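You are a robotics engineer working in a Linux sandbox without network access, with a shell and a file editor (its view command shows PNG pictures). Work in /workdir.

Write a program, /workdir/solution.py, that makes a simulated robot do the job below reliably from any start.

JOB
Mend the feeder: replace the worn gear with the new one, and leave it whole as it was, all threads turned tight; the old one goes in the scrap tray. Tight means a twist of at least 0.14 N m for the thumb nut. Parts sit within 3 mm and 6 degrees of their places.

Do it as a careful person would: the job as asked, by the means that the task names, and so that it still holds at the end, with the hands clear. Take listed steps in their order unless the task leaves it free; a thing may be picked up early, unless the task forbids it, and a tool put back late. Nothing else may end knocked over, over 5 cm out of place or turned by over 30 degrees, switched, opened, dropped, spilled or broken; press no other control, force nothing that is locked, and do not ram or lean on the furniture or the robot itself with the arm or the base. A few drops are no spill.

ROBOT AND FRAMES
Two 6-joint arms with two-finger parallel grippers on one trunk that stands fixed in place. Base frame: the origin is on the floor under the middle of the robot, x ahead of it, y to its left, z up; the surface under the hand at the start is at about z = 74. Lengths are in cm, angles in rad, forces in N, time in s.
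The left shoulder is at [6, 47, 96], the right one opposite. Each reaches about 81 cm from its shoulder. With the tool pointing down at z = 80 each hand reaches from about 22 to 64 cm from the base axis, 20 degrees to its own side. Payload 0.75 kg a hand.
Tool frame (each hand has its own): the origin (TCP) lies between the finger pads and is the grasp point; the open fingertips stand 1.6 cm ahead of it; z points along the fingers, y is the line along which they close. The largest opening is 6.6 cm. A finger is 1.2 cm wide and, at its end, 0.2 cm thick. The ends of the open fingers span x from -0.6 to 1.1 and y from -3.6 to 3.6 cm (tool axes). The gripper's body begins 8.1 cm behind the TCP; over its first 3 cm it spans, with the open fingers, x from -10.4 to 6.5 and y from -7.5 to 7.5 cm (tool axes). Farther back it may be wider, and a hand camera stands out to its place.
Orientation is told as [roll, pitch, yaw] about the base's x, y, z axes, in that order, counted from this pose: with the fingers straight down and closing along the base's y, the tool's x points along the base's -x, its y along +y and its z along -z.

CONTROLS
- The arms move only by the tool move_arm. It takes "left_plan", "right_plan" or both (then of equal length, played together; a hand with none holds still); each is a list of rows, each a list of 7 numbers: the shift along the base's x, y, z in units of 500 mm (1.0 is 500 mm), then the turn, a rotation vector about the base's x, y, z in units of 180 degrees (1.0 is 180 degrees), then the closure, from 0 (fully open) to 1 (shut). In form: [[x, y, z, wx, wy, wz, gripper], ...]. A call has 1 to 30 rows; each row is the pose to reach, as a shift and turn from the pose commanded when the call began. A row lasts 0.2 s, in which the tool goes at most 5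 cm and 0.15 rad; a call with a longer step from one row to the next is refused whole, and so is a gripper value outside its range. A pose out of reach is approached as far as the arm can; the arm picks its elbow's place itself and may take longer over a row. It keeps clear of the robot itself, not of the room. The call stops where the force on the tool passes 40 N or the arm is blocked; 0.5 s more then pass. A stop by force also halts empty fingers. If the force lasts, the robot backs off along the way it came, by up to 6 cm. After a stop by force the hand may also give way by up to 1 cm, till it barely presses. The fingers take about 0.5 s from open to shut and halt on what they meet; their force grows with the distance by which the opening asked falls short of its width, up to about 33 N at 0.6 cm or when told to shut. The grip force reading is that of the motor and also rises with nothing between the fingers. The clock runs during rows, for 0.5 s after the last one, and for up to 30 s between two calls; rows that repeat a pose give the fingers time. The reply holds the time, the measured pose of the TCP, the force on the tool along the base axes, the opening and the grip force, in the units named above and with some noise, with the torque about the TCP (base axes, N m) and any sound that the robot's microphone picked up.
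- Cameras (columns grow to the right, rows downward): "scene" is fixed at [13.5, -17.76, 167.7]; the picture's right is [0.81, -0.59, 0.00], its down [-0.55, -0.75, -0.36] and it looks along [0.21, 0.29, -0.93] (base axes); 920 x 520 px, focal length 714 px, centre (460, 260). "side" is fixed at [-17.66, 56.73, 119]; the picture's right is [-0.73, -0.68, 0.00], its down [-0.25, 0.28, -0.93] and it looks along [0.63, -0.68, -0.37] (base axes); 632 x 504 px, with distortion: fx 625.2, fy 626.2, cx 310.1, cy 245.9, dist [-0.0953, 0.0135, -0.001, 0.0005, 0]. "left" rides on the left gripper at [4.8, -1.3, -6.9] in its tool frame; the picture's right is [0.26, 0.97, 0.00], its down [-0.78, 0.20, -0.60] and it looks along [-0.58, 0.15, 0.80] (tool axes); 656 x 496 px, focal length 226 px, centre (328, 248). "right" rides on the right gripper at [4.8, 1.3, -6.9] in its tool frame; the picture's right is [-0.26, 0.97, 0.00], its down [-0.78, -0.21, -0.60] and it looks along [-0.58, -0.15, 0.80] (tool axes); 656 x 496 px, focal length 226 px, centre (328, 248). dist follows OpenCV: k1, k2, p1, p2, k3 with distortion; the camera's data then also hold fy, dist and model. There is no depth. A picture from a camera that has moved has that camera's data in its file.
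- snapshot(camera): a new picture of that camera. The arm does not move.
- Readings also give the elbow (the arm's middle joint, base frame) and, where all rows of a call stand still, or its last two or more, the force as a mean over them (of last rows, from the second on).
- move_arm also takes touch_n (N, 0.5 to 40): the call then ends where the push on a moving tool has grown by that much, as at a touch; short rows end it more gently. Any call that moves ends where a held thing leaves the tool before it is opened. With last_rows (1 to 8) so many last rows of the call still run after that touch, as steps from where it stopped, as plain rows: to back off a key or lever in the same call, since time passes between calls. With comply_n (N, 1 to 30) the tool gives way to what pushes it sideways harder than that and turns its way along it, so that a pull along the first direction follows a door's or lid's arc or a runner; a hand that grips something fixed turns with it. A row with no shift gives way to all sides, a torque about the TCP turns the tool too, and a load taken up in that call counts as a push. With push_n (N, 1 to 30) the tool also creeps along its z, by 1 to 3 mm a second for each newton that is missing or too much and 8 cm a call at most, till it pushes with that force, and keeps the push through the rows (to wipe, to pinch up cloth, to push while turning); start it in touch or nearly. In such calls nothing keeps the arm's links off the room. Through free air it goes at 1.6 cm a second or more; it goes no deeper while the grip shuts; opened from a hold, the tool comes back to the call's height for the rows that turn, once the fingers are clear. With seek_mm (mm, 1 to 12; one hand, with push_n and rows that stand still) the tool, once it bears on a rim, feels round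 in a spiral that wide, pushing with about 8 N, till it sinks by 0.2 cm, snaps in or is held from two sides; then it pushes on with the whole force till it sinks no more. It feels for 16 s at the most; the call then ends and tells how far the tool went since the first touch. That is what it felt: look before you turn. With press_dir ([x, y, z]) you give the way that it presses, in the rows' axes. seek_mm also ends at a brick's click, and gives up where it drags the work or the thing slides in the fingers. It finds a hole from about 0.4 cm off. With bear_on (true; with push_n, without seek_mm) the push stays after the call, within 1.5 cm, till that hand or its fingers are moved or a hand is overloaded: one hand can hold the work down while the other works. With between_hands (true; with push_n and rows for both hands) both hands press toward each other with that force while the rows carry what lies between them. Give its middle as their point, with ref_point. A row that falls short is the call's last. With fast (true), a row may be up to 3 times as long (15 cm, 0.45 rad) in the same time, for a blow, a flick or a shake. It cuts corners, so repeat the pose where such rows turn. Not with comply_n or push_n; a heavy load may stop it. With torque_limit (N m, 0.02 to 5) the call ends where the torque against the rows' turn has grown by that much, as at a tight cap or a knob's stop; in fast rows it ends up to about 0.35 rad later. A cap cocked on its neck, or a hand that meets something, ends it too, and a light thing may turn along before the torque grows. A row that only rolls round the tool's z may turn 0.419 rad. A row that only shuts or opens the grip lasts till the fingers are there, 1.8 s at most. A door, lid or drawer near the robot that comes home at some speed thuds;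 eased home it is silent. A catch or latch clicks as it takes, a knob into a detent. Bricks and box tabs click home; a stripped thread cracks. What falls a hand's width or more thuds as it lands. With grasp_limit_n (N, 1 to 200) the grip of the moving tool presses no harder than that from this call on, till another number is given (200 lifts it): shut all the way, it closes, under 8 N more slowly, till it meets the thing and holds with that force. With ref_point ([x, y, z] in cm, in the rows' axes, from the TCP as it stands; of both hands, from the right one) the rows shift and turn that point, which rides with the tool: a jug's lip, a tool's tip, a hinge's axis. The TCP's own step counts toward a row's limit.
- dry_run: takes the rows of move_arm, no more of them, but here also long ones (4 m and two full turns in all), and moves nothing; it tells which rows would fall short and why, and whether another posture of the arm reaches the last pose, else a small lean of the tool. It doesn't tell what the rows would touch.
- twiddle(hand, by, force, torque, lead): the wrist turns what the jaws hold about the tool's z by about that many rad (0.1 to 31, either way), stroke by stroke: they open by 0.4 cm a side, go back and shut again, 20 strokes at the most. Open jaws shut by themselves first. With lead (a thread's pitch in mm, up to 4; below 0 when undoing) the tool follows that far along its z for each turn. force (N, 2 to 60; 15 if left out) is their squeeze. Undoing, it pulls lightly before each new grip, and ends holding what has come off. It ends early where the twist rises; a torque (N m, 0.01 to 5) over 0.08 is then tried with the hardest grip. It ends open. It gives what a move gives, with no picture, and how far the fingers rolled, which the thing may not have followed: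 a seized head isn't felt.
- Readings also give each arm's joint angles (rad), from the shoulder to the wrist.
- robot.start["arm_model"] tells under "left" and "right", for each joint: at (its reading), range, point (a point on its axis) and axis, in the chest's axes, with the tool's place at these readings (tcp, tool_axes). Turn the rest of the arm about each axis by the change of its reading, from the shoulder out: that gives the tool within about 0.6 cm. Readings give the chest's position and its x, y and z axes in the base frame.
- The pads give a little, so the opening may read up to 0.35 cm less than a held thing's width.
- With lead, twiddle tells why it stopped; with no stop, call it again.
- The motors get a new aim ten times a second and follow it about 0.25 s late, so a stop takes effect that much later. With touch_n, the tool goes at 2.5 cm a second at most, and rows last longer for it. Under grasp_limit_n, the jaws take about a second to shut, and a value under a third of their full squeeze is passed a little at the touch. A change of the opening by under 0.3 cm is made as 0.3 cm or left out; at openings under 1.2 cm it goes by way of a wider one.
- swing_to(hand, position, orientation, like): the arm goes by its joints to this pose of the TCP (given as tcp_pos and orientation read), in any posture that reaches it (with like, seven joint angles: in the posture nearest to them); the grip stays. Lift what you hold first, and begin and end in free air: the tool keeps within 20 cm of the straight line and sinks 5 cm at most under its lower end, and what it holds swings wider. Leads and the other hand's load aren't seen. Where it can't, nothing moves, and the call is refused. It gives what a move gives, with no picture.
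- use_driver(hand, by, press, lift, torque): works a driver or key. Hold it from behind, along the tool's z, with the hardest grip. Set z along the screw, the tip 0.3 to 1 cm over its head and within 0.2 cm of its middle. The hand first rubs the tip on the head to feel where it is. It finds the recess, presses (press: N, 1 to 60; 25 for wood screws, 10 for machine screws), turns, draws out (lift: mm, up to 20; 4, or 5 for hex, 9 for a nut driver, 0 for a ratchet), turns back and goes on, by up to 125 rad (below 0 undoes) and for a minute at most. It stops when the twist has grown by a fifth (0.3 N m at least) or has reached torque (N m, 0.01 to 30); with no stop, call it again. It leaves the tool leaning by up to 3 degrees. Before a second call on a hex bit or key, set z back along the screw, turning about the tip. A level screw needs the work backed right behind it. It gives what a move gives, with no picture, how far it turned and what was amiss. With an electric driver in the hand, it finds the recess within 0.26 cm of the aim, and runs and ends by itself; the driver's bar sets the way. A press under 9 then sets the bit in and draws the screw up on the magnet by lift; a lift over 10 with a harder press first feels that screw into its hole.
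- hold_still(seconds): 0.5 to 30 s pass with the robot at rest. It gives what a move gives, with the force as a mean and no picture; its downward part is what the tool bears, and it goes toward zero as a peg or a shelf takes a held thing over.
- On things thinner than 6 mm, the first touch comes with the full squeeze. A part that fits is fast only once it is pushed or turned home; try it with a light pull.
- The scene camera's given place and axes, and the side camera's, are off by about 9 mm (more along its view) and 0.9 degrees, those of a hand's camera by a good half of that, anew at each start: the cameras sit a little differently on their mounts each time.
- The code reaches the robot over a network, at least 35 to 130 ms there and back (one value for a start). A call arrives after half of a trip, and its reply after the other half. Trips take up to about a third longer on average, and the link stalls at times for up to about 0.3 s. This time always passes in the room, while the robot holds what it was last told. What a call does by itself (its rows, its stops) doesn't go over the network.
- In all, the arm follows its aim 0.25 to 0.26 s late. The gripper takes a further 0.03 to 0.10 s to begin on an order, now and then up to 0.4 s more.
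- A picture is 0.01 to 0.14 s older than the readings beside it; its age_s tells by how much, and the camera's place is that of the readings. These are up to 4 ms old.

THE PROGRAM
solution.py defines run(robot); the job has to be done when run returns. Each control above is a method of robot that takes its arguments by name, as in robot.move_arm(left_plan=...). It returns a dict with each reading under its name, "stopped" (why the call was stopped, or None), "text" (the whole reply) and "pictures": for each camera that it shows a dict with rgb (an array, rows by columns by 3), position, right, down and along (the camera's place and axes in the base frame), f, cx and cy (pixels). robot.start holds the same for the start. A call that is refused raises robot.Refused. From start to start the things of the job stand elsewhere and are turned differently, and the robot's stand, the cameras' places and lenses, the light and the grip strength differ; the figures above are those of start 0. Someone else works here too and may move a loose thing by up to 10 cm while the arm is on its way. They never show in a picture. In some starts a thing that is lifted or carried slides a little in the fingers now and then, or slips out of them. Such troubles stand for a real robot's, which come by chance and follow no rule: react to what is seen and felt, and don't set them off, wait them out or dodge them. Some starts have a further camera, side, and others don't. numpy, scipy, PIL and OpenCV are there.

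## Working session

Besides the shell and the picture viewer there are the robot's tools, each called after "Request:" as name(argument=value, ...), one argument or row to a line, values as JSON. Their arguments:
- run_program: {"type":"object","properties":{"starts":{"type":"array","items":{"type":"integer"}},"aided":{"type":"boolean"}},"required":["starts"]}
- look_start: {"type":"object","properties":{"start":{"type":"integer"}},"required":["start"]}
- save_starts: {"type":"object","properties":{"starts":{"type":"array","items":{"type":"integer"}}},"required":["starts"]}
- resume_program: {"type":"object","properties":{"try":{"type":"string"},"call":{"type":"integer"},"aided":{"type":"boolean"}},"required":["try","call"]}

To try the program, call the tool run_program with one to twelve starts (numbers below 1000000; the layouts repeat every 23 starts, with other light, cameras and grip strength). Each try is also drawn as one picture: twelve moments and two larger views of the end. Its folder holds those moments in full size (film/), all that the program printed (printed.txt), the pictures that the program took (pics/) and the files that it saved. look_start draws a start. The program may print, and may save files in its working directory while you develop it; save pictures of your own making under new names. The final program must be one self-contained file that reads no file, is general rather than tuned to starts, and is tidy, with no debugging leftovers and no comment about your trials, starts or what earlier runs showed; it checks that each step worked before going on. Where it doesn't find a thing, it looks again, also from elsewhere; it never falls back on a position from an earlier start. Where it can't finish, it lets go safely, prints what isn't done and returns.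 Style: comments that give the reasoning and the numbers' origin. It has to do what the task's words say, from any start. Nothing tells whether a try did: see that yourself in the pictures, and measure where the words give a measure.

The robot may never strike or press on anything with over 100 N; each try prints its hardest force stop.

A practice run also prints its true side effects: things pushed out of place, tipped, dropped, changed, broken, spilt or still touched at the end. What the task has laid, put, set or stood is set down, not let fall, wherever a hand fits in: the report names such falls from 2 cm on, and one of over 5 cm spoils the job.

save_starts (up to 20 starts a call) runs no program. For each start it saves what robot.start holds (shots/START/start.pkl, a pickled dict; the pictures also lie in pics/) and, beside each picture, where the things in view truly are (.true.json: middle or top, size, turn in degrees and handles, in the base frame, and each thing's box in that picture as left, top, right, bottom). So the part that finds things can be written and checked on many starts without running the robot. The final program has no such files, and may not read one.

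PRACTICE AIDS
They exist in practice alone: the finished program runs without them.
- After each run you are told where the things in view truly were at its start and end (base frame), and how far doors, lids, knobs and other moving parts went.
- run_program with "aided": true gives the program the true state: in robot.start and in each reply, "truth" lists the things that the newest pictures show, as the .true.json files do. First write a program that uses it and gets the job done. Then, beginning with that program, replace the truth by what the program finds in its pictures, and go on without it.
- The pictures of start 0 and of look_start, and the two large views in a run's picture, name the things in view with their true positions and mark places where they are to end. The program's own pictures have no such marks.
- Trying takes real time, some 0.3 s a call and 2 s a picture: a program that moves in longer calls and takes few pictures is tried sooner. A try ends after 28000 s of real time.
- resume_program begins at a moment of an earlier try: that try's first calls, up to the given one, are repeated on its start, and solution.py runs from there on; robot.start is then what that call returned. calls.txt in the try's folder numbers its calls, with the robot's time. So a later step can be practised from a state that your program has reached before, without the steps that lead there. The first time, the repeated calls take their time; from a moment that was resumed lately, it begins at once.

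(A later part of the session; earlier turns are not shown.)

```bash
cd /workdir; cat src/35_bench.py src/40_hand.py
```

```text
class Bench:
    """The bench top as one view shows it, laid out in square cells.

    `bare` is where the bench's own colour shows. `top` also takes in whatever is narrower than
    16 cm, so the things of the job lie within it, and the leaflet with its drawings does not.
    """

    CELL = 0.25
    GRID = np.stack(np.meshgrid(np.arange(10, 80, CELL), np.arange(-50, 50, CELL), [BENCH], indexing='ij'), -1)[:, :, 0]

    def __init__(self, view):
        pixels = view.project(self.GRID).astype(np.float32)
        flat = cv2.remap(view.smooth, pixels[..., 0], pixels[..., 1], cv2.INTER_LINEAR)
        # The hands' common working area is mostly bare. The bench's tint varies by 0.015 across it,
        # and is 0.04 or more from that of grey and white things.
        working = (np.abs(self.GRID[..., :2] - [40, 5]) < [10, 20]).all(-1) & view.inside(pixels)
        self.colour = np.median(tint(flat[working]), axis=0)
        bare = (np.abs(tint(flat) - self.colour) < [0.03, 0.025, 0.45]).all(-1).astype(np.uint8)
        pieces = cv2.connectedComponents(cv2.morphologyEx(bare, cv2.MORPH_OPEN, self.disc(1)))[1]
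        self.bare = pieces == np.bincount(pieces[working])[1:].argmax() + 1
        rim = len(self.disc(16))
        top = cv2.morphologyEx(np.pad(self.bare, rim).astype(np.uint8), cv2.MORPH_CLOSE, self.disc(16))
        self.top = top[rim:-rim, rim:-rim] > 0
        self.room, self.inland, self.outside = (distance_transform_edt(np.pad(mask, 1))[1:-1, 1:-1] * self.CELL
                                                for mask in (self.bare, self.top, ~self.top))

    def disc(self, diameter):
        return cv2.getStructuringElement(cv2.MORPH_ELLIPSE, (int(diameter / self.CELL) | 1,) * 2)

    def cell(self, points):
        index = np.round((np.asarray(points)[..., :2] - self.GRID[0, 0, :2]) / self.CELL).astype(int)
        return tuple(np.clip(index, 0, np.array(self.top.shape) - 1).T)

    def gap(self, points):
        """How far points keep from what borders the top. That is taken to rise at 50 degrees, as the leaflet does."""
        out = self.outside[self.cell(points)] - self.inland[self.cell(points)]
        return ((points[:, 2] - BENCH) * np.cos(50 * DEG) - out * np.sin(50 * DEG)).min()


# ---------------------------------------------------------------- a hand

class Mishap(Exception):
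    """A step has not worked, but may when it is begun afresh."""


class Trouble(Exception):
    """The job can't be finished."""


# Command minus reading, per joint (rad): its mean under the arm's own weight, and the friction's
# dead band to either side of that. Measured by stepping the arm to and fro in free air.
SAG = np.array([0.0, -0.023, -0.010, 0.0, 0.0, 0.0])
PLAY = np.array([0.004, 0.016, 0.008, 0.002, 0.003, 0.007])
WRIST = 20.0        # from the TCP back to the wrist's centre
EASY_REACH = 59.3   # from the shoulder to the wrist's centre; the straight arm has 60.5
STRAIGHT = 0.45     # least reading of the elbow, which is straight at 0.21
TRUNK = 26.0        # low down, the robot keeps an upright tool this far ahead of its trunk (dry runs: 25.3)
STROKE = 2.85       # the wrist rolls this far to either side of its middle
OPENING = 6.7       # opening per unit of closure, with the pads just touching at closure 0.99


class Hand:
    """An arm with its gripper and camera, steered by where the tool truly is.

    The readings are off by joint zero errors, and the camera by its mount. Those are estimated
    (a Kalman filter) from every picture that shows the feeder or the fingers. The state is:
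    6 joint offsets, the mount's twist in the tool frame, and a shift of the arm's base.
    """

    def __init__(self, robot, side):
        self.robot, self.side, self.sign = robot, side, 1 if side == 'left' else -1
        model, chest = robot.start['arm_model'][side], np.array(robot.start['chest position'])
        self.joints = [j for j, axis in enumerate(model['axis']) if any(axis)]
        self.zero = np.array(model['at'])[self.joints]
        self.limits = np.array(model['range'])[self.joints] + [0.06, -0.06]
        self.limits[2, 0] = STRAIGHT
        self.axes = [unit(model['axis'][j]) for j in self.joints]
        self.pivots = [chest + model['point'][j] for j in self.joints]
        self.home = Pose(chest + model['tcp'], Rotation.from_matrix(np.array(model['tool_axes']).T).as_matrix())
        self.shoulder = self.pivots[1]
        axes = np.array([[0.2562, 0.9666, 0], [-0.7755, 0.2055, -0.597], [-0.577, 0.153, 0.8023]])
        axes[[0, 1, 2], [0, 1, 1]] *= self.sign
        self.given_mount = Pose([4.8, -1.3 * self.sign, -6.9], Rotation.from_matrix(axes.T).as_matrix())
        self.forget()
        self.closure, self.heard, self.calibrated = 0.0, set(), False
        self.held = self.grip = self.held_width = None
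        self.q = np.array(robot.start[side + '_joint angles'])[self.joints]
        self.take(robot.start)
        self.command = self.q + SAG / 2
        # A picture's data give the read pose too, but for a fixed offset.
        seen = View(robot.start['pictures'][side]).pose @ self.given_mount.inv()
        self.picture_offset = self.chain(self.q)[0].minus(seen)

    # ---- kinematics

    def chain(self, q):
        """The tool's pose at these joint angles, and its twist per joint."""
        pose, axes, pivots = Pose(), [], []
        for axis, pivot, angle in zip(self.axes, self.pivots, q - self.zero):
            axes.append(pose.R @ axis)
            pivots.append(pose @ pivot)
            R = turn(axis * angle)
            pose = pose @ Pose(pivot - R @ pivot, R)
        pose = pose @ self.home
        return pose, np.r_[np.cross(axes, pose.p - np.array(pivots)).T, np.transpose(axes)]

    def solve(self, pose, q, limits):
        """Joint angles for a pose. At a joint's limit the place goes first and the tool leans."""
        scale = np.array([1, 1, 1, 1.5, 1.5, 1.5])
        low, high = limits.T
        for _ in range(40):
            at, jacobian = self.chain(q)
            miss, jacobian = scale * pose.minus(at), scale[:, None] * jacobian
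            free = np.ones(6, bool)
            for _ in range(2):
                J = jacobian * free
                step = np.linalg.solve(J.T @ J + 1e-3 * np.eye(6), J.T @ miss)
                free &= ~(((q <= low) & (step < 0)) | ((q >= high) & (step > 0)))
            last, q = q, np.clip(q + step * min(1, 0.3 / (np.abs(step).max() + 1e-9)), low, high)
            if np.abs(q - last).max() < 2e-5:
                break
        return q

    def true_pose(self, q, error=None):
        error = self.error if error is None else error
        return self.chain(q + error[:6])[0].shifted(error[12:])

    def angles_for(self, pose, q=None):
        """The readings at which the tool truly has this pose."""
        limits = np.r_[self.limits[:5], [[-np.inf, np.inf]]] + self.error[:6, None]
        q = self.solve(pose.shifted(-self.error[12:]), (self.q if q is None else q) + self.error[:6], limits)
        q = q - self.error[:6]
        return np.r_[q[:5], np.clip(wrap(q[5]), *self.limits[5])]

    def leaned(self, pose):
        """The pose, leaned about the fingertips till the wrist is within easy reach, and that lean.

        Near the trunk it leans the other way: each 6 degrees let the fingertips come 1 cm closer.
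        """
        lean = min(6 * (TRUNK - self.chain(self.angles_for(pose))[0].p[0]), 24) * DEG
        if lean > 0:
            return pose.turned(turn([0, lean, 0]), [0, 0, TIP]), lean
        shoulder = self.shoulder + self.error[12:]
        axis = unit(np.cross(UP, shoulder - pose.p))
        for lean in np.arange(60) * DEG:
            tool = pose.turned(turn(axis * lean), [0, 0, TIP])
            if length(tool @ [0, 0, -WRIST] - shoulder) < EASY_REACH:
                break
        return tool, lean

    def attains(self, pose):
        """Whether the wrist's joints allow this pose, with the wrist clear of the trunk."""
        q = self.angles_for(pose)
        return (abs(q[5]) < STROKE and length(self.true_pose(q).minus(pose)[3:]) < 3 * DEG
                and (pose @ [0, 0, -WRIST])[0] > min(TRUNK, pose.p[0]) - 4)

    def reaches(self, pose):
        return self.leaned(pose)[1] == 0 and self.attains(pose)

    def lean_at(self, place):
        return self.leaned(pointing_down(place + UP * (TIP + 1)))[1]

    def camera(self, error=None):
        error = self.error if error is None else error
        return self.true_pose(self.q, error) @ self.given_mount.plus(error[6:12])

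    @property
    def pose(self):
        return self.true_pose(self.q)

    @property
    def point(self):
        """The point of the tool that is steered: the foot of what it holds upright, or else between the fingertips."""
        return self.grip.p if self.held and not self.holds_fallen else np.array([0, 0, TIP])

    @property
    def holds_fallen(self):
        return self.grip.tilt < 150 * DEG

    def height_at(self, pose):
        return (pose @ self.point)[2] - BENCH

    @property
    def height(self):
        return self.height_at(self.pose)

    # ---- readings and their errors

    def forget(self):
        """Before any picture, the errors are only known by their told size."""
        self.error = np.zeros(15)
        self.doubt = np.diag(np.r_[np.array([2.5, 1, 1, 3, 3, 3]) * DEG, [0.45] * 3, [0.4 * DEG] * 3, 1.5, 1.5, 0.4] ** 2)

    def take(self, reply):
        """Note a reply. The joint readings are coarse; the TCP's reading gives finer angles."""
        def read(name):
            return reply[f'{self.side}_{name}']
        R = Rotation.from_euler('xyz', read('orientation')).as_matrix() @ TOOL_DOWN
        self.moved_to(self.refined(Pose(read('tcp_pos'), R), np.array(read('joint angles'))[self.joints]))
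        self.width, self.stopped = read('width'), reply['stopped']
        self.force = np.array(reply.get(self.side + '_mean force', read('wrist_force')))
        self.twist = -np.array(read('wrist_torque')) @ R[:, 2]      # against turning clockwise
        for line in reply['text'].splitlines():
            if line.startswith('heard'):
                self.heard.update(re.findall('[a-z]+', line))
        self.reply = reply  #dbg
        NOTE(self, reply)  #dbg

    @property
    def bearing(self):
        """The upward force on the tool as the shoulder alone tells it; the elbow's friction drops out."""
        arm = self.chain(self.q)[0] @ [0, 0, -WRIST] - self.shoulder
        return self.force[2] - arm[2] * (self.force[:2] @ arm[:2]) / (arm[:2] @ arm[:2])

    def refined(self, pose, q):
        at, jacobian = self.chain(q)
        J = jacobian / np.r_[[0.01] * 3, [0.001] * 3][:, None]
        miss = pose.minus(at) / np.r_[[0.01] * 3, [0.001] * 3]
        return q + np.linalg.solve(J.T @ J + np.eye(6) / 0.004 ** 2, J.T @ miss)

    def moved_to(self, q):
        """The links bend differently in another posture, so old pictures count for less there."""
        way = length(self.chain(q)[0].p - self.chain(self.q)[0].p) + 3 * abs(q[5] - self.q[5])
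        drift = np.r_[np.array([0.01, 0.015, 0.015, 0.03, 0.03, 0.02]) * DEG, np.zeros(6), [0.004] * 3]
        self.doubt = self.doubt + np.diag(drift ** 2) * way
        self.q = q

    def sensitivity(self, measure):
        now = measure(self.error)
        return np.array([measure(self.error + e).minus(now) for e in 1e-4 * np.eye(15)]).T / 1e-4

    def learn(self, measure, fit, floor):
        """Correct the errors so that measure(errors), a pose, comes to what a fit has found."""
        H = self.sensitivity(measure)
        noise = np.linalg.inv(fit.weight + 1e-6 * np.eye(6)) + np.diag(np.square(floor))
        gain = self.doubt @ H.T @ np.linalg.inv(H @ self.doubt @ H.T + noise)
        self.error = self.error + gain @ fit.pose.minus(measure(self.error))
        self.doubt = (np.eye(15) - gain @ H) @ self.doubt
        self.doubt = (self.doubt + self.doubt.T) / 2

    def look(self):
        view = View(self.robot.snapshot(camera=self.side)['pictures'][self.side])
        self.moved_to(self.refined((view.pose @ self.given_mount.inv()).plus(self.picture_offset), self.q))
        view.pose = self.camera()
        return view

    def in_the_way(self):
        """What rides with the hand and hides things from its camera."""
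        riders = [(fingers(self.width), self.pose)]
        return riders + ([(MODEL[self.held], self.pose @ self.grip)] if self.held else [])

    def see_fingers(self, view):
        """Find the camera's mount from where the fingers show."""
        model, tool, camera = fingers(self.width), self.pose, view.pose
        starts = [tool.shifted(camera.R[:, 2] * d) for d in (-0.8, -0.4, 0, 0.4, 0.8)]
        start, score = search(view, model, starts, (), 36)
        start = Pose(start @ [0, 0, TIP] - tool.R[:, 2] * TIP, tool.R)
        fit = Fit(view, model, start, tool, [0.5] * 3 + [0.4 * DEG] * 3, reaches=(6, 4, 3, 2, 1.5))
        LOG('fingers', self.side, score, fit.share, fit.count, fit.pose.minus(tool))  #dbg
        if fit.share < 0.7:
            return False
        self.learn(lambda e: camera @ self.given_mount.plus(e[6:12]).inv(), fit, [0.02] * 3 + [0.2 * DEG] * 3)
        view.pose = self.camera()
        return True

    def see_fixed(self, view, model, place, others=()):
        """Correct the errors from a body whose place is known."""
        camera, others = view.pose, list(others) + self.in_the_way()

        def shown(error):
            return camera @ self.camera(error).inv() @ place

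        H = self.sensitivity(shown)
        spread = 4 * H @ self.doubt @ H.T + np.diag(np.square([0.1] * 3 + [0.5 * DEG] * 3))
        scale = view.f / length(place.p - camera.p)
        reach = int(np.clip(scale * np.sqrt(np.trace(spread[:3, :3])), 6, 60))
        starts = [place]
        if reach > 15:
            middle = Pose(place.p + 5 * UP)
            starts = [middle @ Pose(unit(middle.p - camera.p) * d, turn(UP * a * DEG)) @ middle.inv() @ place
                      for a in (-7, -3.5, 0, 3.5, 7) for d in (-1, 0, 1)]
        start, score = search(view, model, starts, others, reach)
        fit = Fit(view, model, start, place, spread, others, (6, 5, 4, 3, 2, 1.5) if reach > 15 else (3, 2, 1.5))
        LOG('fixed', self.side, reach, score, fit.share, fit.count, (fit.pose @ [0, 0, 8] - place @ [0, 0, 8]), fit.pose.minus(place)[3:] / DEG)  #dbg
        if fit.share < 0.6 or fit.count < 50:
            return False
        self.learn(shown, fit, [0.01] * 3 + [0.1 * DEG] * 3)
        view.pose = self.camera()
        return True

    def see_held(self, view, others):
        """Find how the held part sits. The pads fix it along y; it may have slid or tipped between them."""
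        tool, model, others = self.pose, MODEL[self.held], list(others) + [(fingers(self.width), self.pose)]
        expected, axes = tool @ self.grip, np.kron(np.eye(2), tool.R)
        tipping = dict(cover=5, new=3).get(self.held, 1.5) * DEG     # the tilt of the other parts hardly shows
        spinning = 5 * DEG if self.held == 'nut' else 1 * DEG
        spread = axes @ np.diag(np.square([0.4, 0.04, 0.25, 1 * DEG, tipping, spinning])) @ axes.T
        fit = fit_part(view, self.held, [expected], expected, spread, others)
        start = search(view, model, [expected.shifted(tool.R[:, 2] * d) for d in (-0.4, 0, 0.4, 0.8)], others, 14)[0]
        moved = fit_part(view, self.held, [start], expected, spread, others)
        LOG('held', self.held, fit.share, fit.count, (tool.inv() @ fit.pose).minus(self.grip) / np.repeat([1, DEG], 3), '|', moved.share, moved.count, (tool.inv() @ moved.pose).minus(self.grip) / np.repeat([1, DEG], 3))  #dbg
        fit = moved if moved.share > fit.share + 0.1 else fit
        if fit.share > 0.45:
            self.grip = tool.inv() @ fit.pose

    # ---- motion

    def ended(self, reply):
        """Note how a move has ended. False if it was stopped, which also moves the command to where the arm is."""
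        self.take(reply)
        if self.stopped:
            self.command = self.q.copy()
        if self.held and ('left the tool' in (self.stopped or '') or self.width < 0.6 * self.held_width):
            lost, self.held = self.held, None
            raise Mishap(f'the {PARTS[lost].title} slipped out of the fingers')
        return not self.stopped

    def play(self, rows, **options):
        return self.ended(self.robot.move_arm(**{self.side + '_plan': rows}, **options))

    def send(self, commands):
        """Play joint commands as rows, with more rows put between them where a step is too long."""
        waypoints = [self.chain(self.command)[0]]
        for command in commands:
            last = waypoints[-1]
            twist = self.chain(command)[0].minus(last)
            n = max(1, int(np.ceil(max(length(twist[:3]) / 4.5, length(twist[3:]) / 0.14))))
            waypoints += [last.plus(twist * (i + 1) / n) for i in range(n)]
        for i in range(0, len(waypoints) - 1, 30):
            origin, part = waypoints[i], waypoints[i + 1:i + 31]
            if not self.play([np.r_[pose.minus(origin) / np.repeat([50, np.pi], 3), self.closure].tolist() for pose in part]):
                return False
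        self.command = np.array(commands[-1])
        return True

    def swing(self, q):
        """Go to these joint angles. Rows only shift the command; after this it is known exactly."""
        like = np.zeros(7)
        like[self.joints] = q
        pose = self.chain(q)[0]
        angles = Rotation.from_matrix(pose.R @ TOOL_DOWN).as_euler('xyz')
        reply = self.robot.swing_to(hand=self.side, position=pose.p.tolist(), orientation=angles.tolist(), like=like.tolist())
        self.command = q
        self.ended(reply)

    def travel(self, *poses):
        """Go through free air along straight lines, to within a few millimetres."""
        q, steps = self.q, []
        for pose in poses:
            start, end = q, self.angles_for(pose, q)
            a, b = self.true_pose(start).p, self.true_pose(end).p
            n = max(2, int(np.ceil(max(length(b - a) / 3, np.abs(end - start).max() / 0.12))))
            for share in np.arange(1, n + 1) / n:
                between = start + (end - start) * share
                before, q = q, self.angles_for(Pose(a + (b - a) * share, self.true_pose(between).R), between)
                steps.append(q + SAG + 0.6 * np.clip((q - before) / 0.003, -1, 1) * PLAY)
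        if not self.send(steps + steps[-1:]):
            raise Mishap(f'the {self.side} arm was stopped on its way')

    def step(self, goal, rise):
        """Rise by so much (sink, if below 0) while the steered point is brought over its place in `goal`.

        The wrist has the least friction, so it takes out the last 0.15 cm, and the lean that this
        leaves is put up with to 1 degree. Errors are taken out by 0.6 per step, as joints slip in
        jerks. Where the base or the shoulder has to turn round, its command skips the dead band.
        """
        now, point = self.pose, self.point
        aim = self.true_pose(self.angles_for(goal.shifted(UP * (self.height + rise - self.height_at(goal)))))
        miss, spin = 0.6 * (goal @ point - now @ point)[:2], 0.6 * aim.minus(now)[3:]
        coarse = beyond(miss, 0.6 * 0.15)
        R = turn(np.r_[beyond(spin[:2], 0.6 * DEG), beyond(spin[2:], 0.15 * DEG)])
        way = self.angles_for(now.turned(R, point).shifted(np.r_[coarse, rise])) - self.q
        wrist = self.chain(self.q + self.error[:6])[1][:, 3:5]
        lever = wrist[:3] + np.cross(wrist[3:].T, now.R @ point).T
        way[3:5] += np.linalg.solve(lever[:2], miss - coarse)
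        wish = [np.sign(way[0]) * (abs(way[0]) > 0.0007), -np.sign(rise), 0, 0, 0, 0]
        lacking = SAG + 0.6 * PLAY * wish - (self.command - self.q)
        slack = np.where(lacking * wish > 0, lacking, 0)
        rows = max(1, int(abs(rise) / 0.3))
        done = self.send([self.command + slack + way * (i + 1) / rows for i in range(rows)])
        STATE(self, '   step', goal)  #dbg
        # The shoulder pushes with 0.6 N for each mrad of lead. With far less, the robot has held the rows back.
        if (self.command - self.q)[1] > 0.02 + 0.002 * max(self.bearing, 0):
            LOG('NOTE held back')  #dbg
            self.relax()
            return False
        return done

    def slide(self, goal, pace=0.3, limit=7.0, until=None):
        """Go straight up or down to a pose. False if more than `limit` N resist; free air reads up to 5."""
        way = np.sign(self.height_at(goal) - self.height)
        for _ in range(60):
            rest = way * (self.height_at(goal) - self.height)
            if rest < 0.1 or until in self.heard:
                return True
            if not self.step(goal, way * min(rest, pace)) or -way * self.bearing > limit:
                break
        return False

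    def rise(self, by, limit=12.0):
        return self.slide(self.pose.shifted(UP * by), 0.45, limit)

    def settle(self, goal, within=0.07):
        """Take out what is left of the error. Near full stretch a step may overshoot by 0.6 cm in height.

        Where the height is good, a slight sinking keeps the shoulder's friction one way.
        """
        for attempt in range(12):
            miss = goal @ self.point - self.pose @ self.point
            level = abs(miss[2]) < 0.17 + 0.01 * attempt
            if level and length(miss[:2]) < within + 0.01 * attempt or self.bearing > 8:
                return
            self.step(goal, -0.02 if level else 0.7 * miss[2])

    def feel(self, wide):
        """Let the robot feel round for the hole in a spiral so many mm wide, and push the load down into it."""
        down = self.chain(self.angles_for(self.pose.shifted(-UP)))[0].p - self.chain(self.q)[0].p
        self.play([[0] * 6 + [self.closure]] * 2, push_n=10, seek_mm=wide, press_dir=unit(down).tolist())
        STATE(self, 'felt')  #dbg
        self.relax()

    def relax(self):
        """Put every joint's command in the middle of its dead band: the tool then pushes nowhere."""
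        self.swing(self.q + SAG)

    def set_opening(self, width):
        self.closure = float(np.clip(0.99 - width / OPENING, 0, 1))
        self.send([self.command] * 2)

    def roll(self, angle):
        """Turn the last joint alone; more than 0 is anticlockwise from above."""
        calls = int(np.ceil(abs(angle) / 3))
        for _ in range(calls):
            part = self.sign * angle / calls
            n, axis = int(np.ceil(abs(part) / 0.4)), self.chain(self.command)[1][3:, 5]
            rows = [[0, 0, 0, *(axis * part * (i + 1) / n / np.pi), self.closure] for i in range(n)]
            if not self.play(rows):
                raise Mishap(f'the {self.side} wrist was stopped')
            self.command = self.command + [0, 0, 0, 0, 0, part]

    @property
    def rolled(self):
        return self.sign * self.q[5]
```

```bash
cd /workdir; sed -n 1,330p src/50_job.py
```

```text
# ---------------------------------------------------------------- the job

CARRY = 11.4        # height of fingertips or a part's foot on the way: the whole feeder is 10 high
PAD = 0.25          # the middle of the pads' ends lies this far along the tool's x
TEETH = 1.94        # what the fingers read on a gear's teeth
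LEAN = 38 * DEG     # leaned so far, the gripper's body is 1.5 cm over the bench
PITCH = 0.08        # of the nut's thread
ASKED = 0.14        # N m on the nut
TIGHT = 0.21        # what it is turned to, as readings scatter by 0.03


def turns(span, step):
    return [upright([0, 0, 0], angle * DEG) for angle in range(0, span, step)]


def title(name):
    return PARTS[name].title if name in PARTS else 'scrap tray'


class Job:
    """Knows where everything is, and moves the parts one at a time.

    Places count from the feeder as the scene camera first shows it; each hand learns its own
    errors against that. A part is in `mounted`, in `loose`, in a hand, or else has to be sought.
    """

    def __init__(self, robot):
        _J['job'] = self; robot = SPY(robot)  #dbg
        self.robot = robot
        self.hands = [Hand(robot, 'left'), Hand(robot, 'right')]
        self.active = None
        self.mounted, self.loose = ['worn', 'cover', 'nut', 'wheel'], {}
        self.last_seen, self.mistaken, self.laid_with = {}, [], {}
        self.tight = self.snapped = False
        self.thread = 0.0       # how far the nut has been undone, rad
        self.twists = []        # what the wrist has read in running it down

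    # ---- what is where

    def feeder_model(self, sharp=('cover',)):
        return FRAME + [Solid(piece.stuff, piece.points + PARTS[name].seat, piece.sharp and name in sharp)
                        for name in self.mounted for piece in solids(MODEL[name])]

    def bodies(self, but=None):
        """Everything on the bench as (model, pose)."""
        bodies = [(FRAME, self.feeder)] + [(MODEL[name], self.seat(name)) for name in self.mounted if name != but]
        return bodies + [(MODEL[name], pose) for name, pose in self.loose.items() if name != but]

    def seat(self, name, height=None):
        x, y, z = PARTS[name].seat
        return self.feeder @ Pose([x, y, z if height is None else height])

    def survey(self):
        """A scene picture with both arms out of the way."""
        self.use(None)
        view = View(self.robot.snapshot(camera='scene')['pictures']['scene'])
        self.bench = Bench(view)
        KEEP('scene', view)  #dbg
        return view

    def find_feeder(self):
        model = self.feeder_model(sharp=('cover', 'wheel'))
        for _ in range(3):
            view = self.survey()
            merit, pose = max(scan(view, self.bench, model, turns(360, 15), ()), key=itemgetter(0), default=(0, None))
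            LOG('feeder', merit, pose and pose.p, pose and pose.yaw / DEG)  #dbg
            if merit > 0.55:    # the feeder has 0.7 or more, nothing else 0.4
                self.feeder = upright([*pose.p[:2], BENCH], pose.yaw)
                self.first_view, self.first, self.homes = view, self.bench, [(self.feeder.p, 11)]
                return view
        raise Trouble('the feeder is not to be seen')

    def may_hold(self, place):
        """Whether a thing of the job can be here: not amid what else stood on the bench at the start."""
        near = [length((place - known)[:2]) < reach for known, reach in self.homes]
        return len(near) < 3 or any(near) or self.first.room[self.first.cell(place)] > 0.5

    def sight(self, name, view, others, earlier=None):
        """Take the likeliest place of a thing in a view: near where it last was, and not where it was sought in vain.

        What was not there in an earlier view is likelier still, and may be lying on its side.
        """
        last, rests = self.last_seen.get(name, self.feeder.p), turns(dict(tray=90, cover=180).get(name, 1), 10)
        found = scan(view, self.bench, MODEL[name], rests, others)
        if earlier:
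            rests += [resting(name, np.pi / 2, rest.yaw) for rest in turns(360, 30) if name in FALLEN]
            found += [(merit + 0.15, pose) for merit, pose in scan(view.changed_since(earlier), self.bench, MODEL[name], rests, others)]
        found = [(merit - np.interp(length((pose.p - last)[:2]), [0, 20, 60], [0, 0.08, 1])
                  - 0.15 * sum(length((pose.p - place)[:2]) < 1.5 for place in self.mistaken), pose)
                 for merit, pose in found if self.may_hold(pose.p)]
        merit, pose = max(found, key=itemgetter(0), default=(0, None))
        LOG('sight', name, [f'{m:.2f} {(p.p - self.feeder.p)[:2]}' for m, p in sorted(found, key=lambda e: -e[0])[:5]])  #dbg
        if merit < 0.45:
            return False
        pose = upright([*(pose @ middle_of(MODEL[name]))[:2], BENCH], pose.yaw)
        around = pose @ (2.5 * np.array([rest.R[0] for rest in turns(360, 30)]))
        if name != 'tray' and self.bench.bare[self.bench.cell(around)].mean() < 0.2:
            pose = Pose(view.onto_level(pose.p, BENCH + FLOOR), pose.R)
        self.loose[name] = pose
        if name in ('tray', 'new') and name not in self.last_seen:
            self.homes.append((pose.p, 7))
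        self.last_seen[name] = pose.p
        TRUTH(name, pose)  #dbg
        return True

    def seek(self, name):
        """Look for a thing with the scene camera, then with a hand's from three sides of its last place."""
        if self.sight(name, self.survey(), self.bodies(), self.first_view):
            return
        last = self.last_seen.get(name, self.feeder.p)
        hand = self.choose(last, self.worker, 6 * DEG)
        self.use(hand)
        hand.set_opening(OPENING)
        for yaw in np.array([0, -90, 90]) * DEG:
            above = pointing_down([*last[:2], BENCH + 19], yaw) @ Pose([3, 0, 0])
            self.approach(hand, hand.leaned(above)[0], 0)
            if self.sight(name, self.see(hand, name + '_seek'), self.bodies() + hand.in_the_way()):
                return
        raise Trouble(f'the {title(name)} is not to be seen')

    def see(self, hand, tag=''):
        """A hand picture, from which the hand's errors and the sit of its load are brought up to date."""
        view = hand.look()
        hand.see_fixed(view, self.feeder_model(), self.feeder, [(MODEL[name], at) for name, at in self.loose.items()])
        if hand.held:
            hand.see_held(view, self.bodies())
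            TRUTH(hand.held, hand.pose @ hand.grip)  #dbg
        KEEP(tag, view, hand)  #dbg
        return view

    def spot(self, hand, view, name, reach):
        """Find a loose thing in a hand picture, near where it should be."""
        expected, others = self.loose.pop(name), self.bodies() + hand.in_the_way()
        pose, merit = make_out(view, name, expected, others, reach)
        LOG('spot', name, merit, 'tilt', pose.tilt / DEG, pose.p - self.feeder.p, 'moved', pose.p - expected.p)  #dbg
        TRUTH(name, pose)  #dbg
        if merit < 1.15:    # the thing itself has 1.3 or more, anything else 1.0 at the most
            self.mistaken.append(expected.p)
            raise Mishap(f'the {title(name)} is not where it was')
        self.mistaken = []
        self.loose[name], self.last_seen[name] = pose, pose.p

    def sits(self, hand, view, name, height):
        """How far a part is seen over this height on its pin; None if it isn't seen there."""
        place, others = self.seat(name, height), self.bodies(but=name) + hand.in_the_way()
        starts = [place.shifted(UP * dz) for dz in (0, 0.4, -0.4)]
        fit = fit_part(view, name, starts, place, [0.05, 0.05, 0.5, 0.02, 0.02, 0.08], others)
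        LOG('sits', name, fit.share, fit.count, fit.pose.p - place.p)  #dbg
        TRUTH(name, fit.pose)  #dbg
        return fit.pose.p[2] - place.p[2] if fit.share > 0.5 else None

    # ---- getting about

    def use(self, hand):
        """Only one arm is over the work at a time; the other waits at its own side, out of the scene picture."""
        if self.active not in (None, hand):
            rest = self.active
            rest.travel(rest.pose.shifted(UP * max(0, CARRY + 6 - rest.height)), self.parked(rest))
            rest.swing(rest.command)
        self.active = hand
        if hand and not hand.calibrated:
            self.calibrate(hand)

    @staticmethod
    def parked(hand):
        return pointing_down([28, 45 * hand.sign, 100])

    def calibrate(self, hand):
        """Look at the fingers and the feeder from well above, then closer."""
        for back, aside, height in ((6, 0, 18), (9, 4, 20), (5, -3, 16), (10, 0, 24)):
            hand.set_opening(OPENING)
            hand.travel(pointing_down(self.feeder.p + [-back, aside * hand.sign, height]))
            view = hand.look()
            known = hand.see_fingers(view) and hand.see_fixed(view, self.feeder_model(), self.feeder)
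            KEEP('calib', view, hand)  #dbg
            if known:
                hand.set_opening(3.0)
                hand.see_fingers(hand.look())
                hand.travel(pointing_down(self.feeder.p + [-4, 0, CARRY + TIP + 0.5]))
                view = hand.look()
                hand.calibrated = hand.see_fixed(view, self.feeder_model(), self.feeder)
                KEEP('calib', view, hand)  #dbg
                if hand.calibrated:
                    return
            hand.forget()
        raise Trouble(f'the {hand.side} camera does not show the feeder')

    def approach(self, hand, tool, height):
        """Go over everything to a pose, but stay so far above it."""
        def aloft(pose):
            return pose.shifted(UP * max(0, CARRY - hand.height_at(pose)))
        hand.travel(aloft(hand.pose), aloft(tool), tool.shifted(UP * height))

    def clearance(self, tool, opening, but=None):
        """The least gap round the gripper. What else shows on the bench is taken to be 3 cm high."""
        own = gripper_points(opening)
        points, body = tool @ own, tool @ own[own[:, 2] < -5]
        high = body[:, 2] - BENCH
        gaps = [self.bench.gap(points), high.min(), np.maximum(high - 3, self.bench.room[self.bench.cell(body)]).min()]
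        return min(gaps + [piece.gap(pose.inv() @ points) for model, pose in self.bodies(but)
                           for piece in solids(model) if piece.points[:, 2].max() > FLOOR])

    def stance(self, hand, tools, name, yaw, axis=UP):
        """The best of these tool poses, leaned as far as the reach asks. Room round the gripper counts most,
        then a tool along the part's axis and a lean that the pads can pivot with, then the wished yaw."""
        def room(tool):
            return self.clearance(tool, self.opening(name), but=name)

        def cost(tool):
            return (6 * max(1.5 - room(tool), 0) + 8 * angle_between(axis, -tool.R[:, 2]) + 12 * abs(tool.R[2, 1])
                    + 3 * abs(axis @ tool.R[:, 1]) + axis[2] ** 2 * abs(wrap(tool.yaw - yaw)) + 100 * (not hand.attains(tool)))

        best = min((hand.leaned(tool)[0] for tool in tools), key=cost)
        LOG('stance', name, 'yaw', best.yaw / DEG, 'lean', 180 - best.tilt / DEG, 'to axis', angle_between(axis, -best.R[:, 2]) / DEG, 'room', room(best), 'cost', cost(best))  #dbg
        if room(best) < 0:
            self.mistaken.append(best @ [0, 0, TIP])
            raise Mishap(f'there is no room for the gripper at the {title(name)}')
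        return best

    def fallen(self, name):
        return name in self.loose and self.loose[name].tilt > 20 * DEG

    def opening(self, name):
        return PARTS[name].opening + 0.6 * self.fallen(name)

    @property
    def across(self):
        """The tool's yaw at the feeder: the fingers close across the cover, clear of the posts."""
        return self.feeder.yaw - np.pi / 2

    @staticmethod
    def grasp(name, place, yaw, pad=PAD):
        return pointing_down(place + UP * (PARTS[name].tips + TIP), yaw) @ Pose([-pad, 0, 0])

    # ---- taking

    def close_on(self, hand, name, tool):
        """Go down round a part and shut the fingers. On a gear's teeth they are too low: it is taken by its hub."""
        hand.slide(tool)
        if hand.height > hand.height_at(tool) + 0.5:
            raise Mishap(f'the fingers came down on something at the {title(name)}')
        for higher in (0, 0.3):
            hand.settle(tool.shifted(UP * higher), 0.1)
            hand.set_opening(-1)
            STATE(hand, 'shut', tool)  #dbg
            if abs(hand.width - PARTS[name].width) < 0.3 or self.fallen(name) and hand.width > 1.2:
                return
            if name not in ('worn', 'new') or abs(hand.width - TEETH) > 0.2:
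                break
            hand.set_opening(PARTS[name].opening)
        raise Mishap(f'the fingers have no proper hold of the {title(name)}')

    def hold(self, hand, name, place):
        """Note that the part has come into the hand; the pads have set it square between them.

        A round part has no turn of its own: it is given the one that it would have on the feeder.
        """
        grip, middle = hand.pose.inv() @ place, middle_of(MODEL[name])
        axis = grip.R[:, 2] * ([1, 0, 1] if abs(grip.R[1, 2]) < 0.7 else [0, 1, 0])
        R = grip.R if name == 'cover' else TOOL_DOWN @ turn(UP * np.pi / 2)
        R = turn_onto(R[:, 2], axis) @ R
        hand.held, hand.grip, hand.held_width = name, Pose(grip @ middle * [1, 0, 1] - R @ middle, R), hand.width
        self.loose.pop(name, None)
        if name in self.mounted:
            self.mounted.remove(name)

    def reach_for(self, hand, name, tool):
        """Come down to just over a mounted part, looking on the way."""
        hand.set_opening(PARTS[name].opening)
        self.approach(hand, tool, 3.2)
        hand.swing(hand.command)
        self.see(hand, name + '_a')
        hand.slide(tool.shifted(UP * 1.6), 0.5)
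        self.see(hand, name + '_b')

    def take_off(self, hand, name):
        place = self.seat(name)
        if name == 'nut':
            self.unscrew(hand)
        else:
            tool = self.grasp(name, place.p, self.across)
            self.reach_for(hand, name, tool)
            self.close_on(hand, name, tool)
            self.hold(hand, name, place)
        # Push fits let go at up to 25 N; the arm stops at 40.
        if not hand.rise(PARTS[name].entry + 0.8 - hand.height, limit=35):
            self.let_go(hand)
            self.mounted.append(name)
            raise Mishap(f'the {title(name)} does not come off')

    def grasps(self, name):
        """The ways to take a loose part. A fallen one is taken by its middle, across its axis or by its ends."""
        place, pads = self.loose[name], [PAD, 0, TIP]
        yaws = self.across + np.arange(24) * np.pi / 12
        if not self.fallen(name):
            yaws = place.yaw + np.array([-1, 1]) * np.pi / 2 if name == 'cover' else yaws
            tools = [self.grasp(name, place.p, yaw) for yaw in yaws]
            return [tool.turned(turn(tool.R[:, 1] * pitch * DEG), pads) for tool in tools for pitch in (0, -20, 20)]
        yaws = yaws if place.tilt > 170 * DEG else place.yaw + np.arange(4) * np.pi / 2
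        middle, tools = place @ (middle_of(MODEL[name]) + 0.2 * UP), []
        for yaw in yaws:
            for pitch in np.linspace(-LEAN, LEAN, 9):
                tool = pointing_down(middle, yaw) @ Pose(R=turn([0, pitch, 0])) @ Pose([-PAD, 0, 0.45 - TIP])
                tips = (tool @ fingers(0)[0].points)[:, 2].min() - lowest(name, place)
                tools.append(tool.shifted(UP * max(0.25 - tips, 0)))
        return tools

    def pick_up(self, hand, name):
        """Take a loose part, if possible just as it was laid down, so that it keeps its turn."""
        for _ in range(3):
            place = self.loose[name]
            tool = self.stance(hand, self.grasps(name), name, self.laid_with.get(name, self.across), place.R[:, 2])
            hand.set_opening(self.opening(name))
            self.approach(hand, tool, 3.8)
            hand.swing(hand.command)
            self.spot(hand, self.see(hand, name + '_a'), name, 45)
            if self.lies_as(name, place):
                break

        def aim():
            if not self.lies_as(name, place):
                raise Mishap(f'it is not clear how the {title(name)} lies')
            return self.loose[name] @ place.inv() @ tool

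        if length((aim().p - hand.pose.p)[:2]) > 1.0:
            hand.travel(aim().shifted(UP * 3.5))
        hand.slide(aim().shifted(UP * 1.8), 0.5)
        self.spot(hand, self.see(hand, name + '_b'), name, 15)
```

```bash
cd /workdir; sed -n 331,660p src/50_job.py
```

```text
        self.close_on(hand, name, aim())
        self.hold(hand, name, self.loose[name])
        hand.rise(0.8)

    def lies_as(self, name, place):
        return angle_between(self.loose[name].R[:, 2], place.R[:, 2]) < 15 * DEG

    # ---- putting

    def let_go(self, hand):
        """Open where the hand is, and draw the fingers straight up off the part. Returns where that is left."""
        name, place = hand.held, hand.pose @ hand.grip
        hand.relax()
        hand.held = None
        hand.set_opening(PARTS[name].opening)
        STATE(hand, 'open')  #dbg
        hand.rise(1.2)
        hand.travel(hand.pose.shifted(UP * 2.2))
        return place

    def set_down(self, hand, tool):
        """Lower the load till the bench or the tray bears it."""
        name = hand.held
        hand.slide(tool.shifted(UP * 0.6), 0.5)
        if hand.slide(tool.shifted(-1.2 * UP)) or hand.height > hand.height_at(tool) + 0.7:
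            raise Mishap(f'the {title(name)} did not meet the ground where it should')
        level = lowest(name, tool @ hand.grip)
        place = self.let_go(hand)
        self.loose[name] = upright([*(place @ middle_of(MODEL[name]))[:2], level], place.yaw)
        self.last_seen[name], self.laid_with[name] = place.p, tool.yaw
        self.spot(hand, self.see(hand, name + '_left'), name, 45)

    @staticmethod
    def laying(hand, spot, yaw, lean=LEAN):
        """The tool's pose with its load on a spot, as upright as a lean of the tool up to this makes it."""
        axis = hand.grip.R[:, 2]
        pitch = np.clip(np.arctan2(axis[0], 1e-3 - axis[2]), -lean, lean)
        R = pointing_down(spot, yaw).R @ turn([0, pitch, 0]) @ hand.grip.R
        return Pose(spot) @ grounded(hand.held, R) @ hand.grip.inv()

    def lay_aside(self, hand, reachers):
        """Lay the load on bare bench near the feeder, where these hands reach well and it is in nobody's way.

        A fallen part was taken with the tool leaning one way and is laid with it leaning the other. So it
        drops onto its foot, or from its head onto its side; for that case there must be room to do this again.
        """
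        name, grid = hand.held, Bench.GRID[::4, ::4].reshape(-1, 3)
        room = self.bench.room[self.bench.cell(grid)]
        for other, at in self.loose.items():
            room = np.minimum(room, np.linalg.norm(grid - at.p, axis=1) - np.linalg.norm(MODEL[other][0].points[:, :2], axis=1).max())
        room = room - np.linalg.norm(MODEL[name][0].points[:, :2], axis=1).max()
        far = np.max([np.linalg.norm((grid - each.shoulder)[:, :2], axis=1) for each in reachers], axis=0)
        behind = np.maximum(grid[:, 0] - self.feeder.p[0], 0)
        cost = (np.linalg.norm(grid - self.feeder.p, axis=1) + 8 * np.maximum(3.5 - room, 0) + 4 * np.maximum(far - 56, 0)
                + 2 * np.maximum(7 - self.bench.inland[self.bench.cell(grid)], 0) + behind
                + 1e3 * (room < 0.5) + 10 * np.maximum(TRUNK + 3.5 - grid[:, 0], 0))
        spots = grid[np.argsort(cost)[:240:4] if hand.holds_fallen else np.argsort(cost)[:40]]
        yaws = self.across + np.array(sorted(range(-150, 181, 30), key=lambda angle: (angle % 90 > 0, abs(angle)))) * DEG
        twice = hand.grip.tilt < 115 * DEG
        for margin, lean, again in ((2.0, LEAN, twice), (0.7, LEAN, twice), (0.7, LEAN, False), (0.7, 0.7 * LEAN, False)):
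            for yaw, spot in product(yaws, spots):
                tools = [self.laying(hand, spot, yaw, lean)]
                if again:
                    tools.append(self.laying(hand, spot, yaw + np.pi, 0.75 * lean))
                if all(self.clearance(tool, PARTS[name].opening) > margin and hand.reaches(tool) for tool in tools):
                    LOG('lay', name, spot - self.feeder.p, yaw / DEG, 'lean', 180 - tools[0].tilt / DEG, 'tilt', (tools[0] @ hand.grip).tilt / DEG, 'margin', margin, again, 'room', self.bench.room[self.bench.cell(spot)])  #dbg
                    self.approach(hand, tools[0], 2.5)
                    self.see(hand, name + '_lay')
                    return self.set_down(hand, self.laying(hand, spot, yaw, lean))
        raise Trouble('there is no room on the bench')

    def scrap(self, hand):
        """Stand the worn gear in the tray; in a far tray, 1.5 cm to the near side."""
        def aim(yaws):
            tray = self.loose['tray'].p + UP * FLOOR
            spot = tray + 1.5 * unit((hand.shoulder - tray) * [1, 1, 0]) * (hand.lean_at(tray) > 0)
            return self.stance(hand, [upright(spot, yaw) @ hand.grip.inv() for yaw in yaws], 'worn', self.across)

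        tool = aim(self.feeder.yaw + np.arange(24) * np.pi / 12)
        self.approach(hand, tool, 5.0)
        self.spot(hand, self.see(hand, 'tray'), 'tray', 45)
        tool = aim([(tool @ hand.grip).yaw])
        hand.travel(tool.shifted(UP * 2.5))
        self.set_down(hand, tool)

    def off_pin(self, hand):
        """How far the load is seen beside and over the place where it should rest.

        In touch the links give, so the readings are up to 0.4 cm low; such a picture isn't kept in mind.
        """
        name, error, doubt = hand.held, hand.error, hand.doubt
        hand.doubt = doubt + np.diag(np.square([0.3 * DEG] * 6 + [0] * 6 + [0.1, 0.1, 0.3]))
        self.see(hand, hand.held + '_down')
        miss = hand.pose @ hand.point - self.seat(name, PARTS[name].rests).p
        hand.error, hand.doubt = error, doubt
        LOG('put_on', name, 'aside', length(miss[:2]), 'over', miss[2])  #dbg
        return length(miss[:2]), miss[2]

    def put_on(self, hand):
        """Thread the load onto its pin. Where it stays on the pin's tip, the hole is felt for; then it is aimed anew."""
        name, part = hand.held, PARTS[hand.held]

        def at(height):
            return self.seat(name, height).shifted(FAULT(name)) @ upright([0, 0, 0], spin) @ hand.grip.inv()  #dbg
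            return self.seat(name, height) @ upright([0, 0, 0], spin) @ hand.grip.inv()

        spin = np.pi * (abs(wrap((self.feeder @ hand.grip.inv()).yaw - self.across)) > np.pi / 2)
        self.approach(hand, at(part.entry), 2.0)
        self.see(hand, name + '_i')
        for wide in (3, 4, 6):
            hand.slide(at(part.entry + 0.9))
            self.see(hand, name + '_j')
            hand.slide(at(part.entry + 0.35))
            hand.settle(at(part.entry + 0.35))
            hand.heard.clear()
            hand.slide(at(part.rests - 0.9), 0.25, 8)
            aside, over = self.off_pin(hand)
            if aside < 0.45 and over > 0.2:
                hand.feel(wide)
                aside, over = self.off_pin(hand)
            if aside < 0.45 and over <= 0.2:    # beside its pin, a part is 0.8 cm off at the least
                break
            hand.relax()
            hand.rise(part.entry + 1.2 - hand.height, 25)
        else:
            raise Mishap(f'the {part.title} does not go on')
        if name == 'wheel':
            hand.slide(hand.pose.shifted(-0.6 * UP), 0.25, 20, until='snap')
        self.let_go(hand)
        self.snapped = name == 'wheel' and 'snap' in hand.heard
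        self.mounted.append(name)
        if self.sits(hand, self.see(hand, name + '_on'), name, part.rests) is None:
            raise Mishap(f'the {part.title} has not stayed on')

    def press_wheel(self, hand):
        """Press on the wheel's top with the shut fingers till it snaps on. If it bears more than a push fit takes, it is on."""
        top = pointing_down(self.seat('wheel').p + UP * (1.6 + TIP), self.across) @ Pose([-PAD, 0, 0])
        self.approach(hand, top, 1.5)
        hand.set_opening(0.2)
        hand.swing(hand.command)
        self.see(hand, 'press')
        hand.heard.clear()
        hand.slide(top.shifted(-1.0 * UP), 0.25, 33, until='snap')
        borne = hand.bearing
        hand.relax()
        hand.travel(top.shifted(UP * 2))
        self.snapped = 'snap' in hand.heard or borne > 33
        if not self.snapped:
            raise Mishap('the feed wheel has not snapped on')

    # ---- the thumb nut

    def nut_height(self):
        return PARTS['nut'].seat[2] + np.clip(PITCH * self.thread / (2 * np.pi), 0, 0.5)

    def grip_nut(self, hand, roll):
        """From just over the nut, roll the wrist to this angle and take the nut on the wrist's axis."""
        hand.roll(roll - hand.rolled)
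        tool = self.grasp('nut', self.seat('nut', self.nut_height()).p, hand.pose.yaw, pad=0)
        self.close_on(hand, 'nut', tool)

    def release_nut(self, hand):
        hand.relax()
        hand.set_opening(PARTS['nut'].opening)

    def unscrew(self, hand):
        """Turn the nut back stroke by stroke, till a light pull lifts it."""
        self.reach_for(hand, 'nut', self.grasp('nut', self.seat('nut').p, self.across, pad=0))
        for _ in range(16):
            self.grip_nut(hand, -STROKE)
            start = hand.rolled
            hand.roll(STROKE - start)
            self.thread += hand.rolled - start
            STATE(hand, f'undone {self.thread:.1f}')  #dbg
            place = self.seat('nut', self.nut_height())
            held = hand.pose.inv() @ place
            if hand.rise(0.7, limit=10):
                self.hold(hand, 'nut', hand.pose @ held)
                return
            self.release_nut(hand)
        raise Trouble('the thumb nut does not come off')

    def turn_nut(self, hand, angle):
        """Turn the gripped nut clockwise, and tell the twist beyond the wrist's friction.

        That friction is the usual reading, as the nut runs freely nearly all the way.
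        """
        hand.roll(-angle)
        self.thread -= angle
        self.twists.append(hand.twist)
        LOG(f'  screw #{_J["n"]} {self.thread:.2f} tw {hand.twist:.2f} over {hand.twist - np.median(self.twists[:30]):.2f} w {hand.width} B {hand.bearing:.1f} z {hand.height:.2f}')  #dbg
        return hand.twist - np.median(self.twists[:30])

    def stroke_down(self, hand):
        """One stroke; True if it ended early on the nut's twist. Once the nut bears, that grows by 0.7 N m per rad.

        Pads that slip under it would walk off the nut after a radian, so 0.7 rad of twisting end it too.
        """
        self.grip_nut(hand, STROKE)
        over, hard = [0.0] * 7, False
        while hand.rolled > 0.1 - STROKE and not hard:
            # The last stroke of undoing may have been idle, so the seat can come that much earlier.
            angle = 0.1 if max(over[-3:]) > 0.07 else 0.25 if self.thread < 2 * STROKE + 1 else 1.0
            over.append(self.turn_nut(hand, min(angle, hand.rolled + STROKE)))
            hard = np.median(over[-3:]) >= TIGHT or over[-7] > 0.07 and np.mean(over[-7:]) > 0.07
        self.release_nut(hand)
        return hard

    def screw_down(self, hand):
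        """Run the nut down till it is hard to turn, see that it is down, and try its twist with a fresh grip."""
        tool = self.grasp('nut', self.seat('nut', self.nut_height()).p, self.across, pad=0)
        self.reach_for(hand, 'nut', tool)
        if not any(self.stroke_down(hand) for _ in range(12)):
            raise Mishap('the thumb nut does not get tight')
        hand.rise(1.5)
        hand.roll(hand.sign * hand.angles_for(tool)[5] - hand.rolled)
        gap = self.sits(hand, self.see(hand, 'nut_tight'), 'nut', None)
        if gap is None or gap > 0.15:
            raise Mishap('the thumb nut is hard to turn, but not down')
        self.grip_nut(hand, hand.rolled)
        self.tight = any(self.turn_nut(hand, 0.05) >= ASKED + 0.03 for _ in range(4))
        LOG('PROBE', self.twists[-1] - np.median(self.twists[:30]))  #dbg
        self.release_nut(hand)
        hand.rise(1.5)
        if not self.tight:
            raise Mishap('the thumb nut has given way when tried')

    # ---- the steps

    def choose(self, place, first, lean):
        """The hand for a place: `first`, unless it would lean more than this and the other is better off."""
        second = self.hands[first is self.hands[0]]
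        return first if first.lean_at(place) <= max(lean, second.lean_at(place) + 3 * DEG) else second

    def recover(self, name):
        """After a mishap: lay down what is held, get clear, and look whether the part is on the feeder."""
        hand = self.active
        if hand is None:
            return
        if name not in self.loose:
            self.last_seen[name] = hand.pose.p
        if hand.held:
            hand.relax()
            hand.rise(1.5, 30)
            self.lay_aside(hand, [hand])
            return
        hand.set_opening(max(hand.width, PARTS[name].opening))
        hand.rise(1.0)
        hand.travel(hand.pose.shifted(UP * max(0, CARRY - hand.height)))
        hand.swing(hand.command)
        self.loose.pop(name, None)
        if name in self.mounted:
            self.mounted.remove(name)
        if hand is self.worker and length((hand.pose.p - self.seat(name).p)[:2]) < 5:
            hand.travel(self.grasp(name, self.seat(name, CARRY).p, self.across))
            if self.sits(hand, self.see(hand, name + '_lost'), name, PARTS[name].seat[2]) is not None:
                self.mounted.append(name)

    def move(self, name, goal):
        """Bring a part to the 'bench', the 'tray' or the 'feeder'. What one hand can't reach, the other hands on."""
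        giver = self.choose(self.loose['tray'].p, self.worker, 12 * DEG) if goal == 'tray' else self.worker
        taker = self.worker if name in self.mounted else self.choose(self.loose[name].p, giver, 6 * DEG)
        self.use(taker)
        (self.take_off if name in self.mounted else self.pick_up)(taker, name)
        askew = taker.holds_fallen or goal == 'feeder' and taker.grip.tilt < 170 * DEG
        if taker is not giver:
            self.lay_aside(taker, self.hands)
        elif goal == 'bench' or askew:
            self.lay_aside(giver, [giver])
        else:
            (self.scrap if goal == 'tray' else self.put_on)(giver)

    def fasten(self, name):
        self.use(self.worker)
        (self.screw_down if name == 'nut' else self.press_wheel)(self.worker)

    def scrapped(self):
        both = 'tray' in self.loose and 'worn' in self.loose
        return both and np.abs(self.loose['tray'].inv() @ self.loose['worn'].p)[:2].max() < 4.6

    def to_do(self):
        """What is not done yet, in its order, as (words, thing, step)."""
        steps = [('find', name, partial(self.seek, name)) for name in ['tray', *PARTS]
                 if name not in self.mounted and name not in self.loose]
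        stripping = 'worn' in self.mounted
        if stripping:
            steps += [('take off', name, partial(self.move, name, 'bench')) for name in self.mounted[:0:-1]]
        if not self.scrapped():
            steps.append(('scrap', 'worn', partial(self.move, 'worn', 'tray')))
        for name in ('new', 'cover', 'nut', 'wheel'):
            if stripping or name not in self.mounted:
                steps.append(('put on', name, partial(self.move, name, 'feeder')))
            if name in ('nut', 'wheel') and not (self.tight if name == 'nut' else self.snapped):
                steps.append(('fasten', name, partial(self.fasten, name)))
        return steps

    def run(self):
        for hand in self.hands:
            hand.swing(hand.angles_for(self.parked(hand)))
        view = self.find_feeder()
        self.worker = min(self.hands, key=lambda hand: length(self.seat('nut').p - hand.shoulder))
        for name in ('tray', 'new'):
            self.sight(name, view, self.bodies())
        tries = Counter()
        while self.to_do():
            words, name, step = self.to_do()[0]
            tries[words, name] += 1
            if tries[words, name] > 12:
                raise Trouble(f'all tries to {words} the {title(name)} have failed')
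            try:
                LOG('MOVE', words, name, f'#{_J.get("n")}')  #dbg
                step()
            except (Mishap, self.robot.Refused) as mishap:
                print(f'Trying again: {mishap}.')
                LOG('MISHAP', mishap, f'#{_J.get("n")}')  #dbg
                self.recover(name)
        self.survey()
        LOG('DONE', f'#{_J.get("n")}')  #dbg


def run(robot):
    job = Job(robot)
    try:
        job.run()
    except (Trouble, Mishap) as trouble:
        print(f'Not finished: {trouble}.')
        LOG('FAILED', trouble)  #dbg
```

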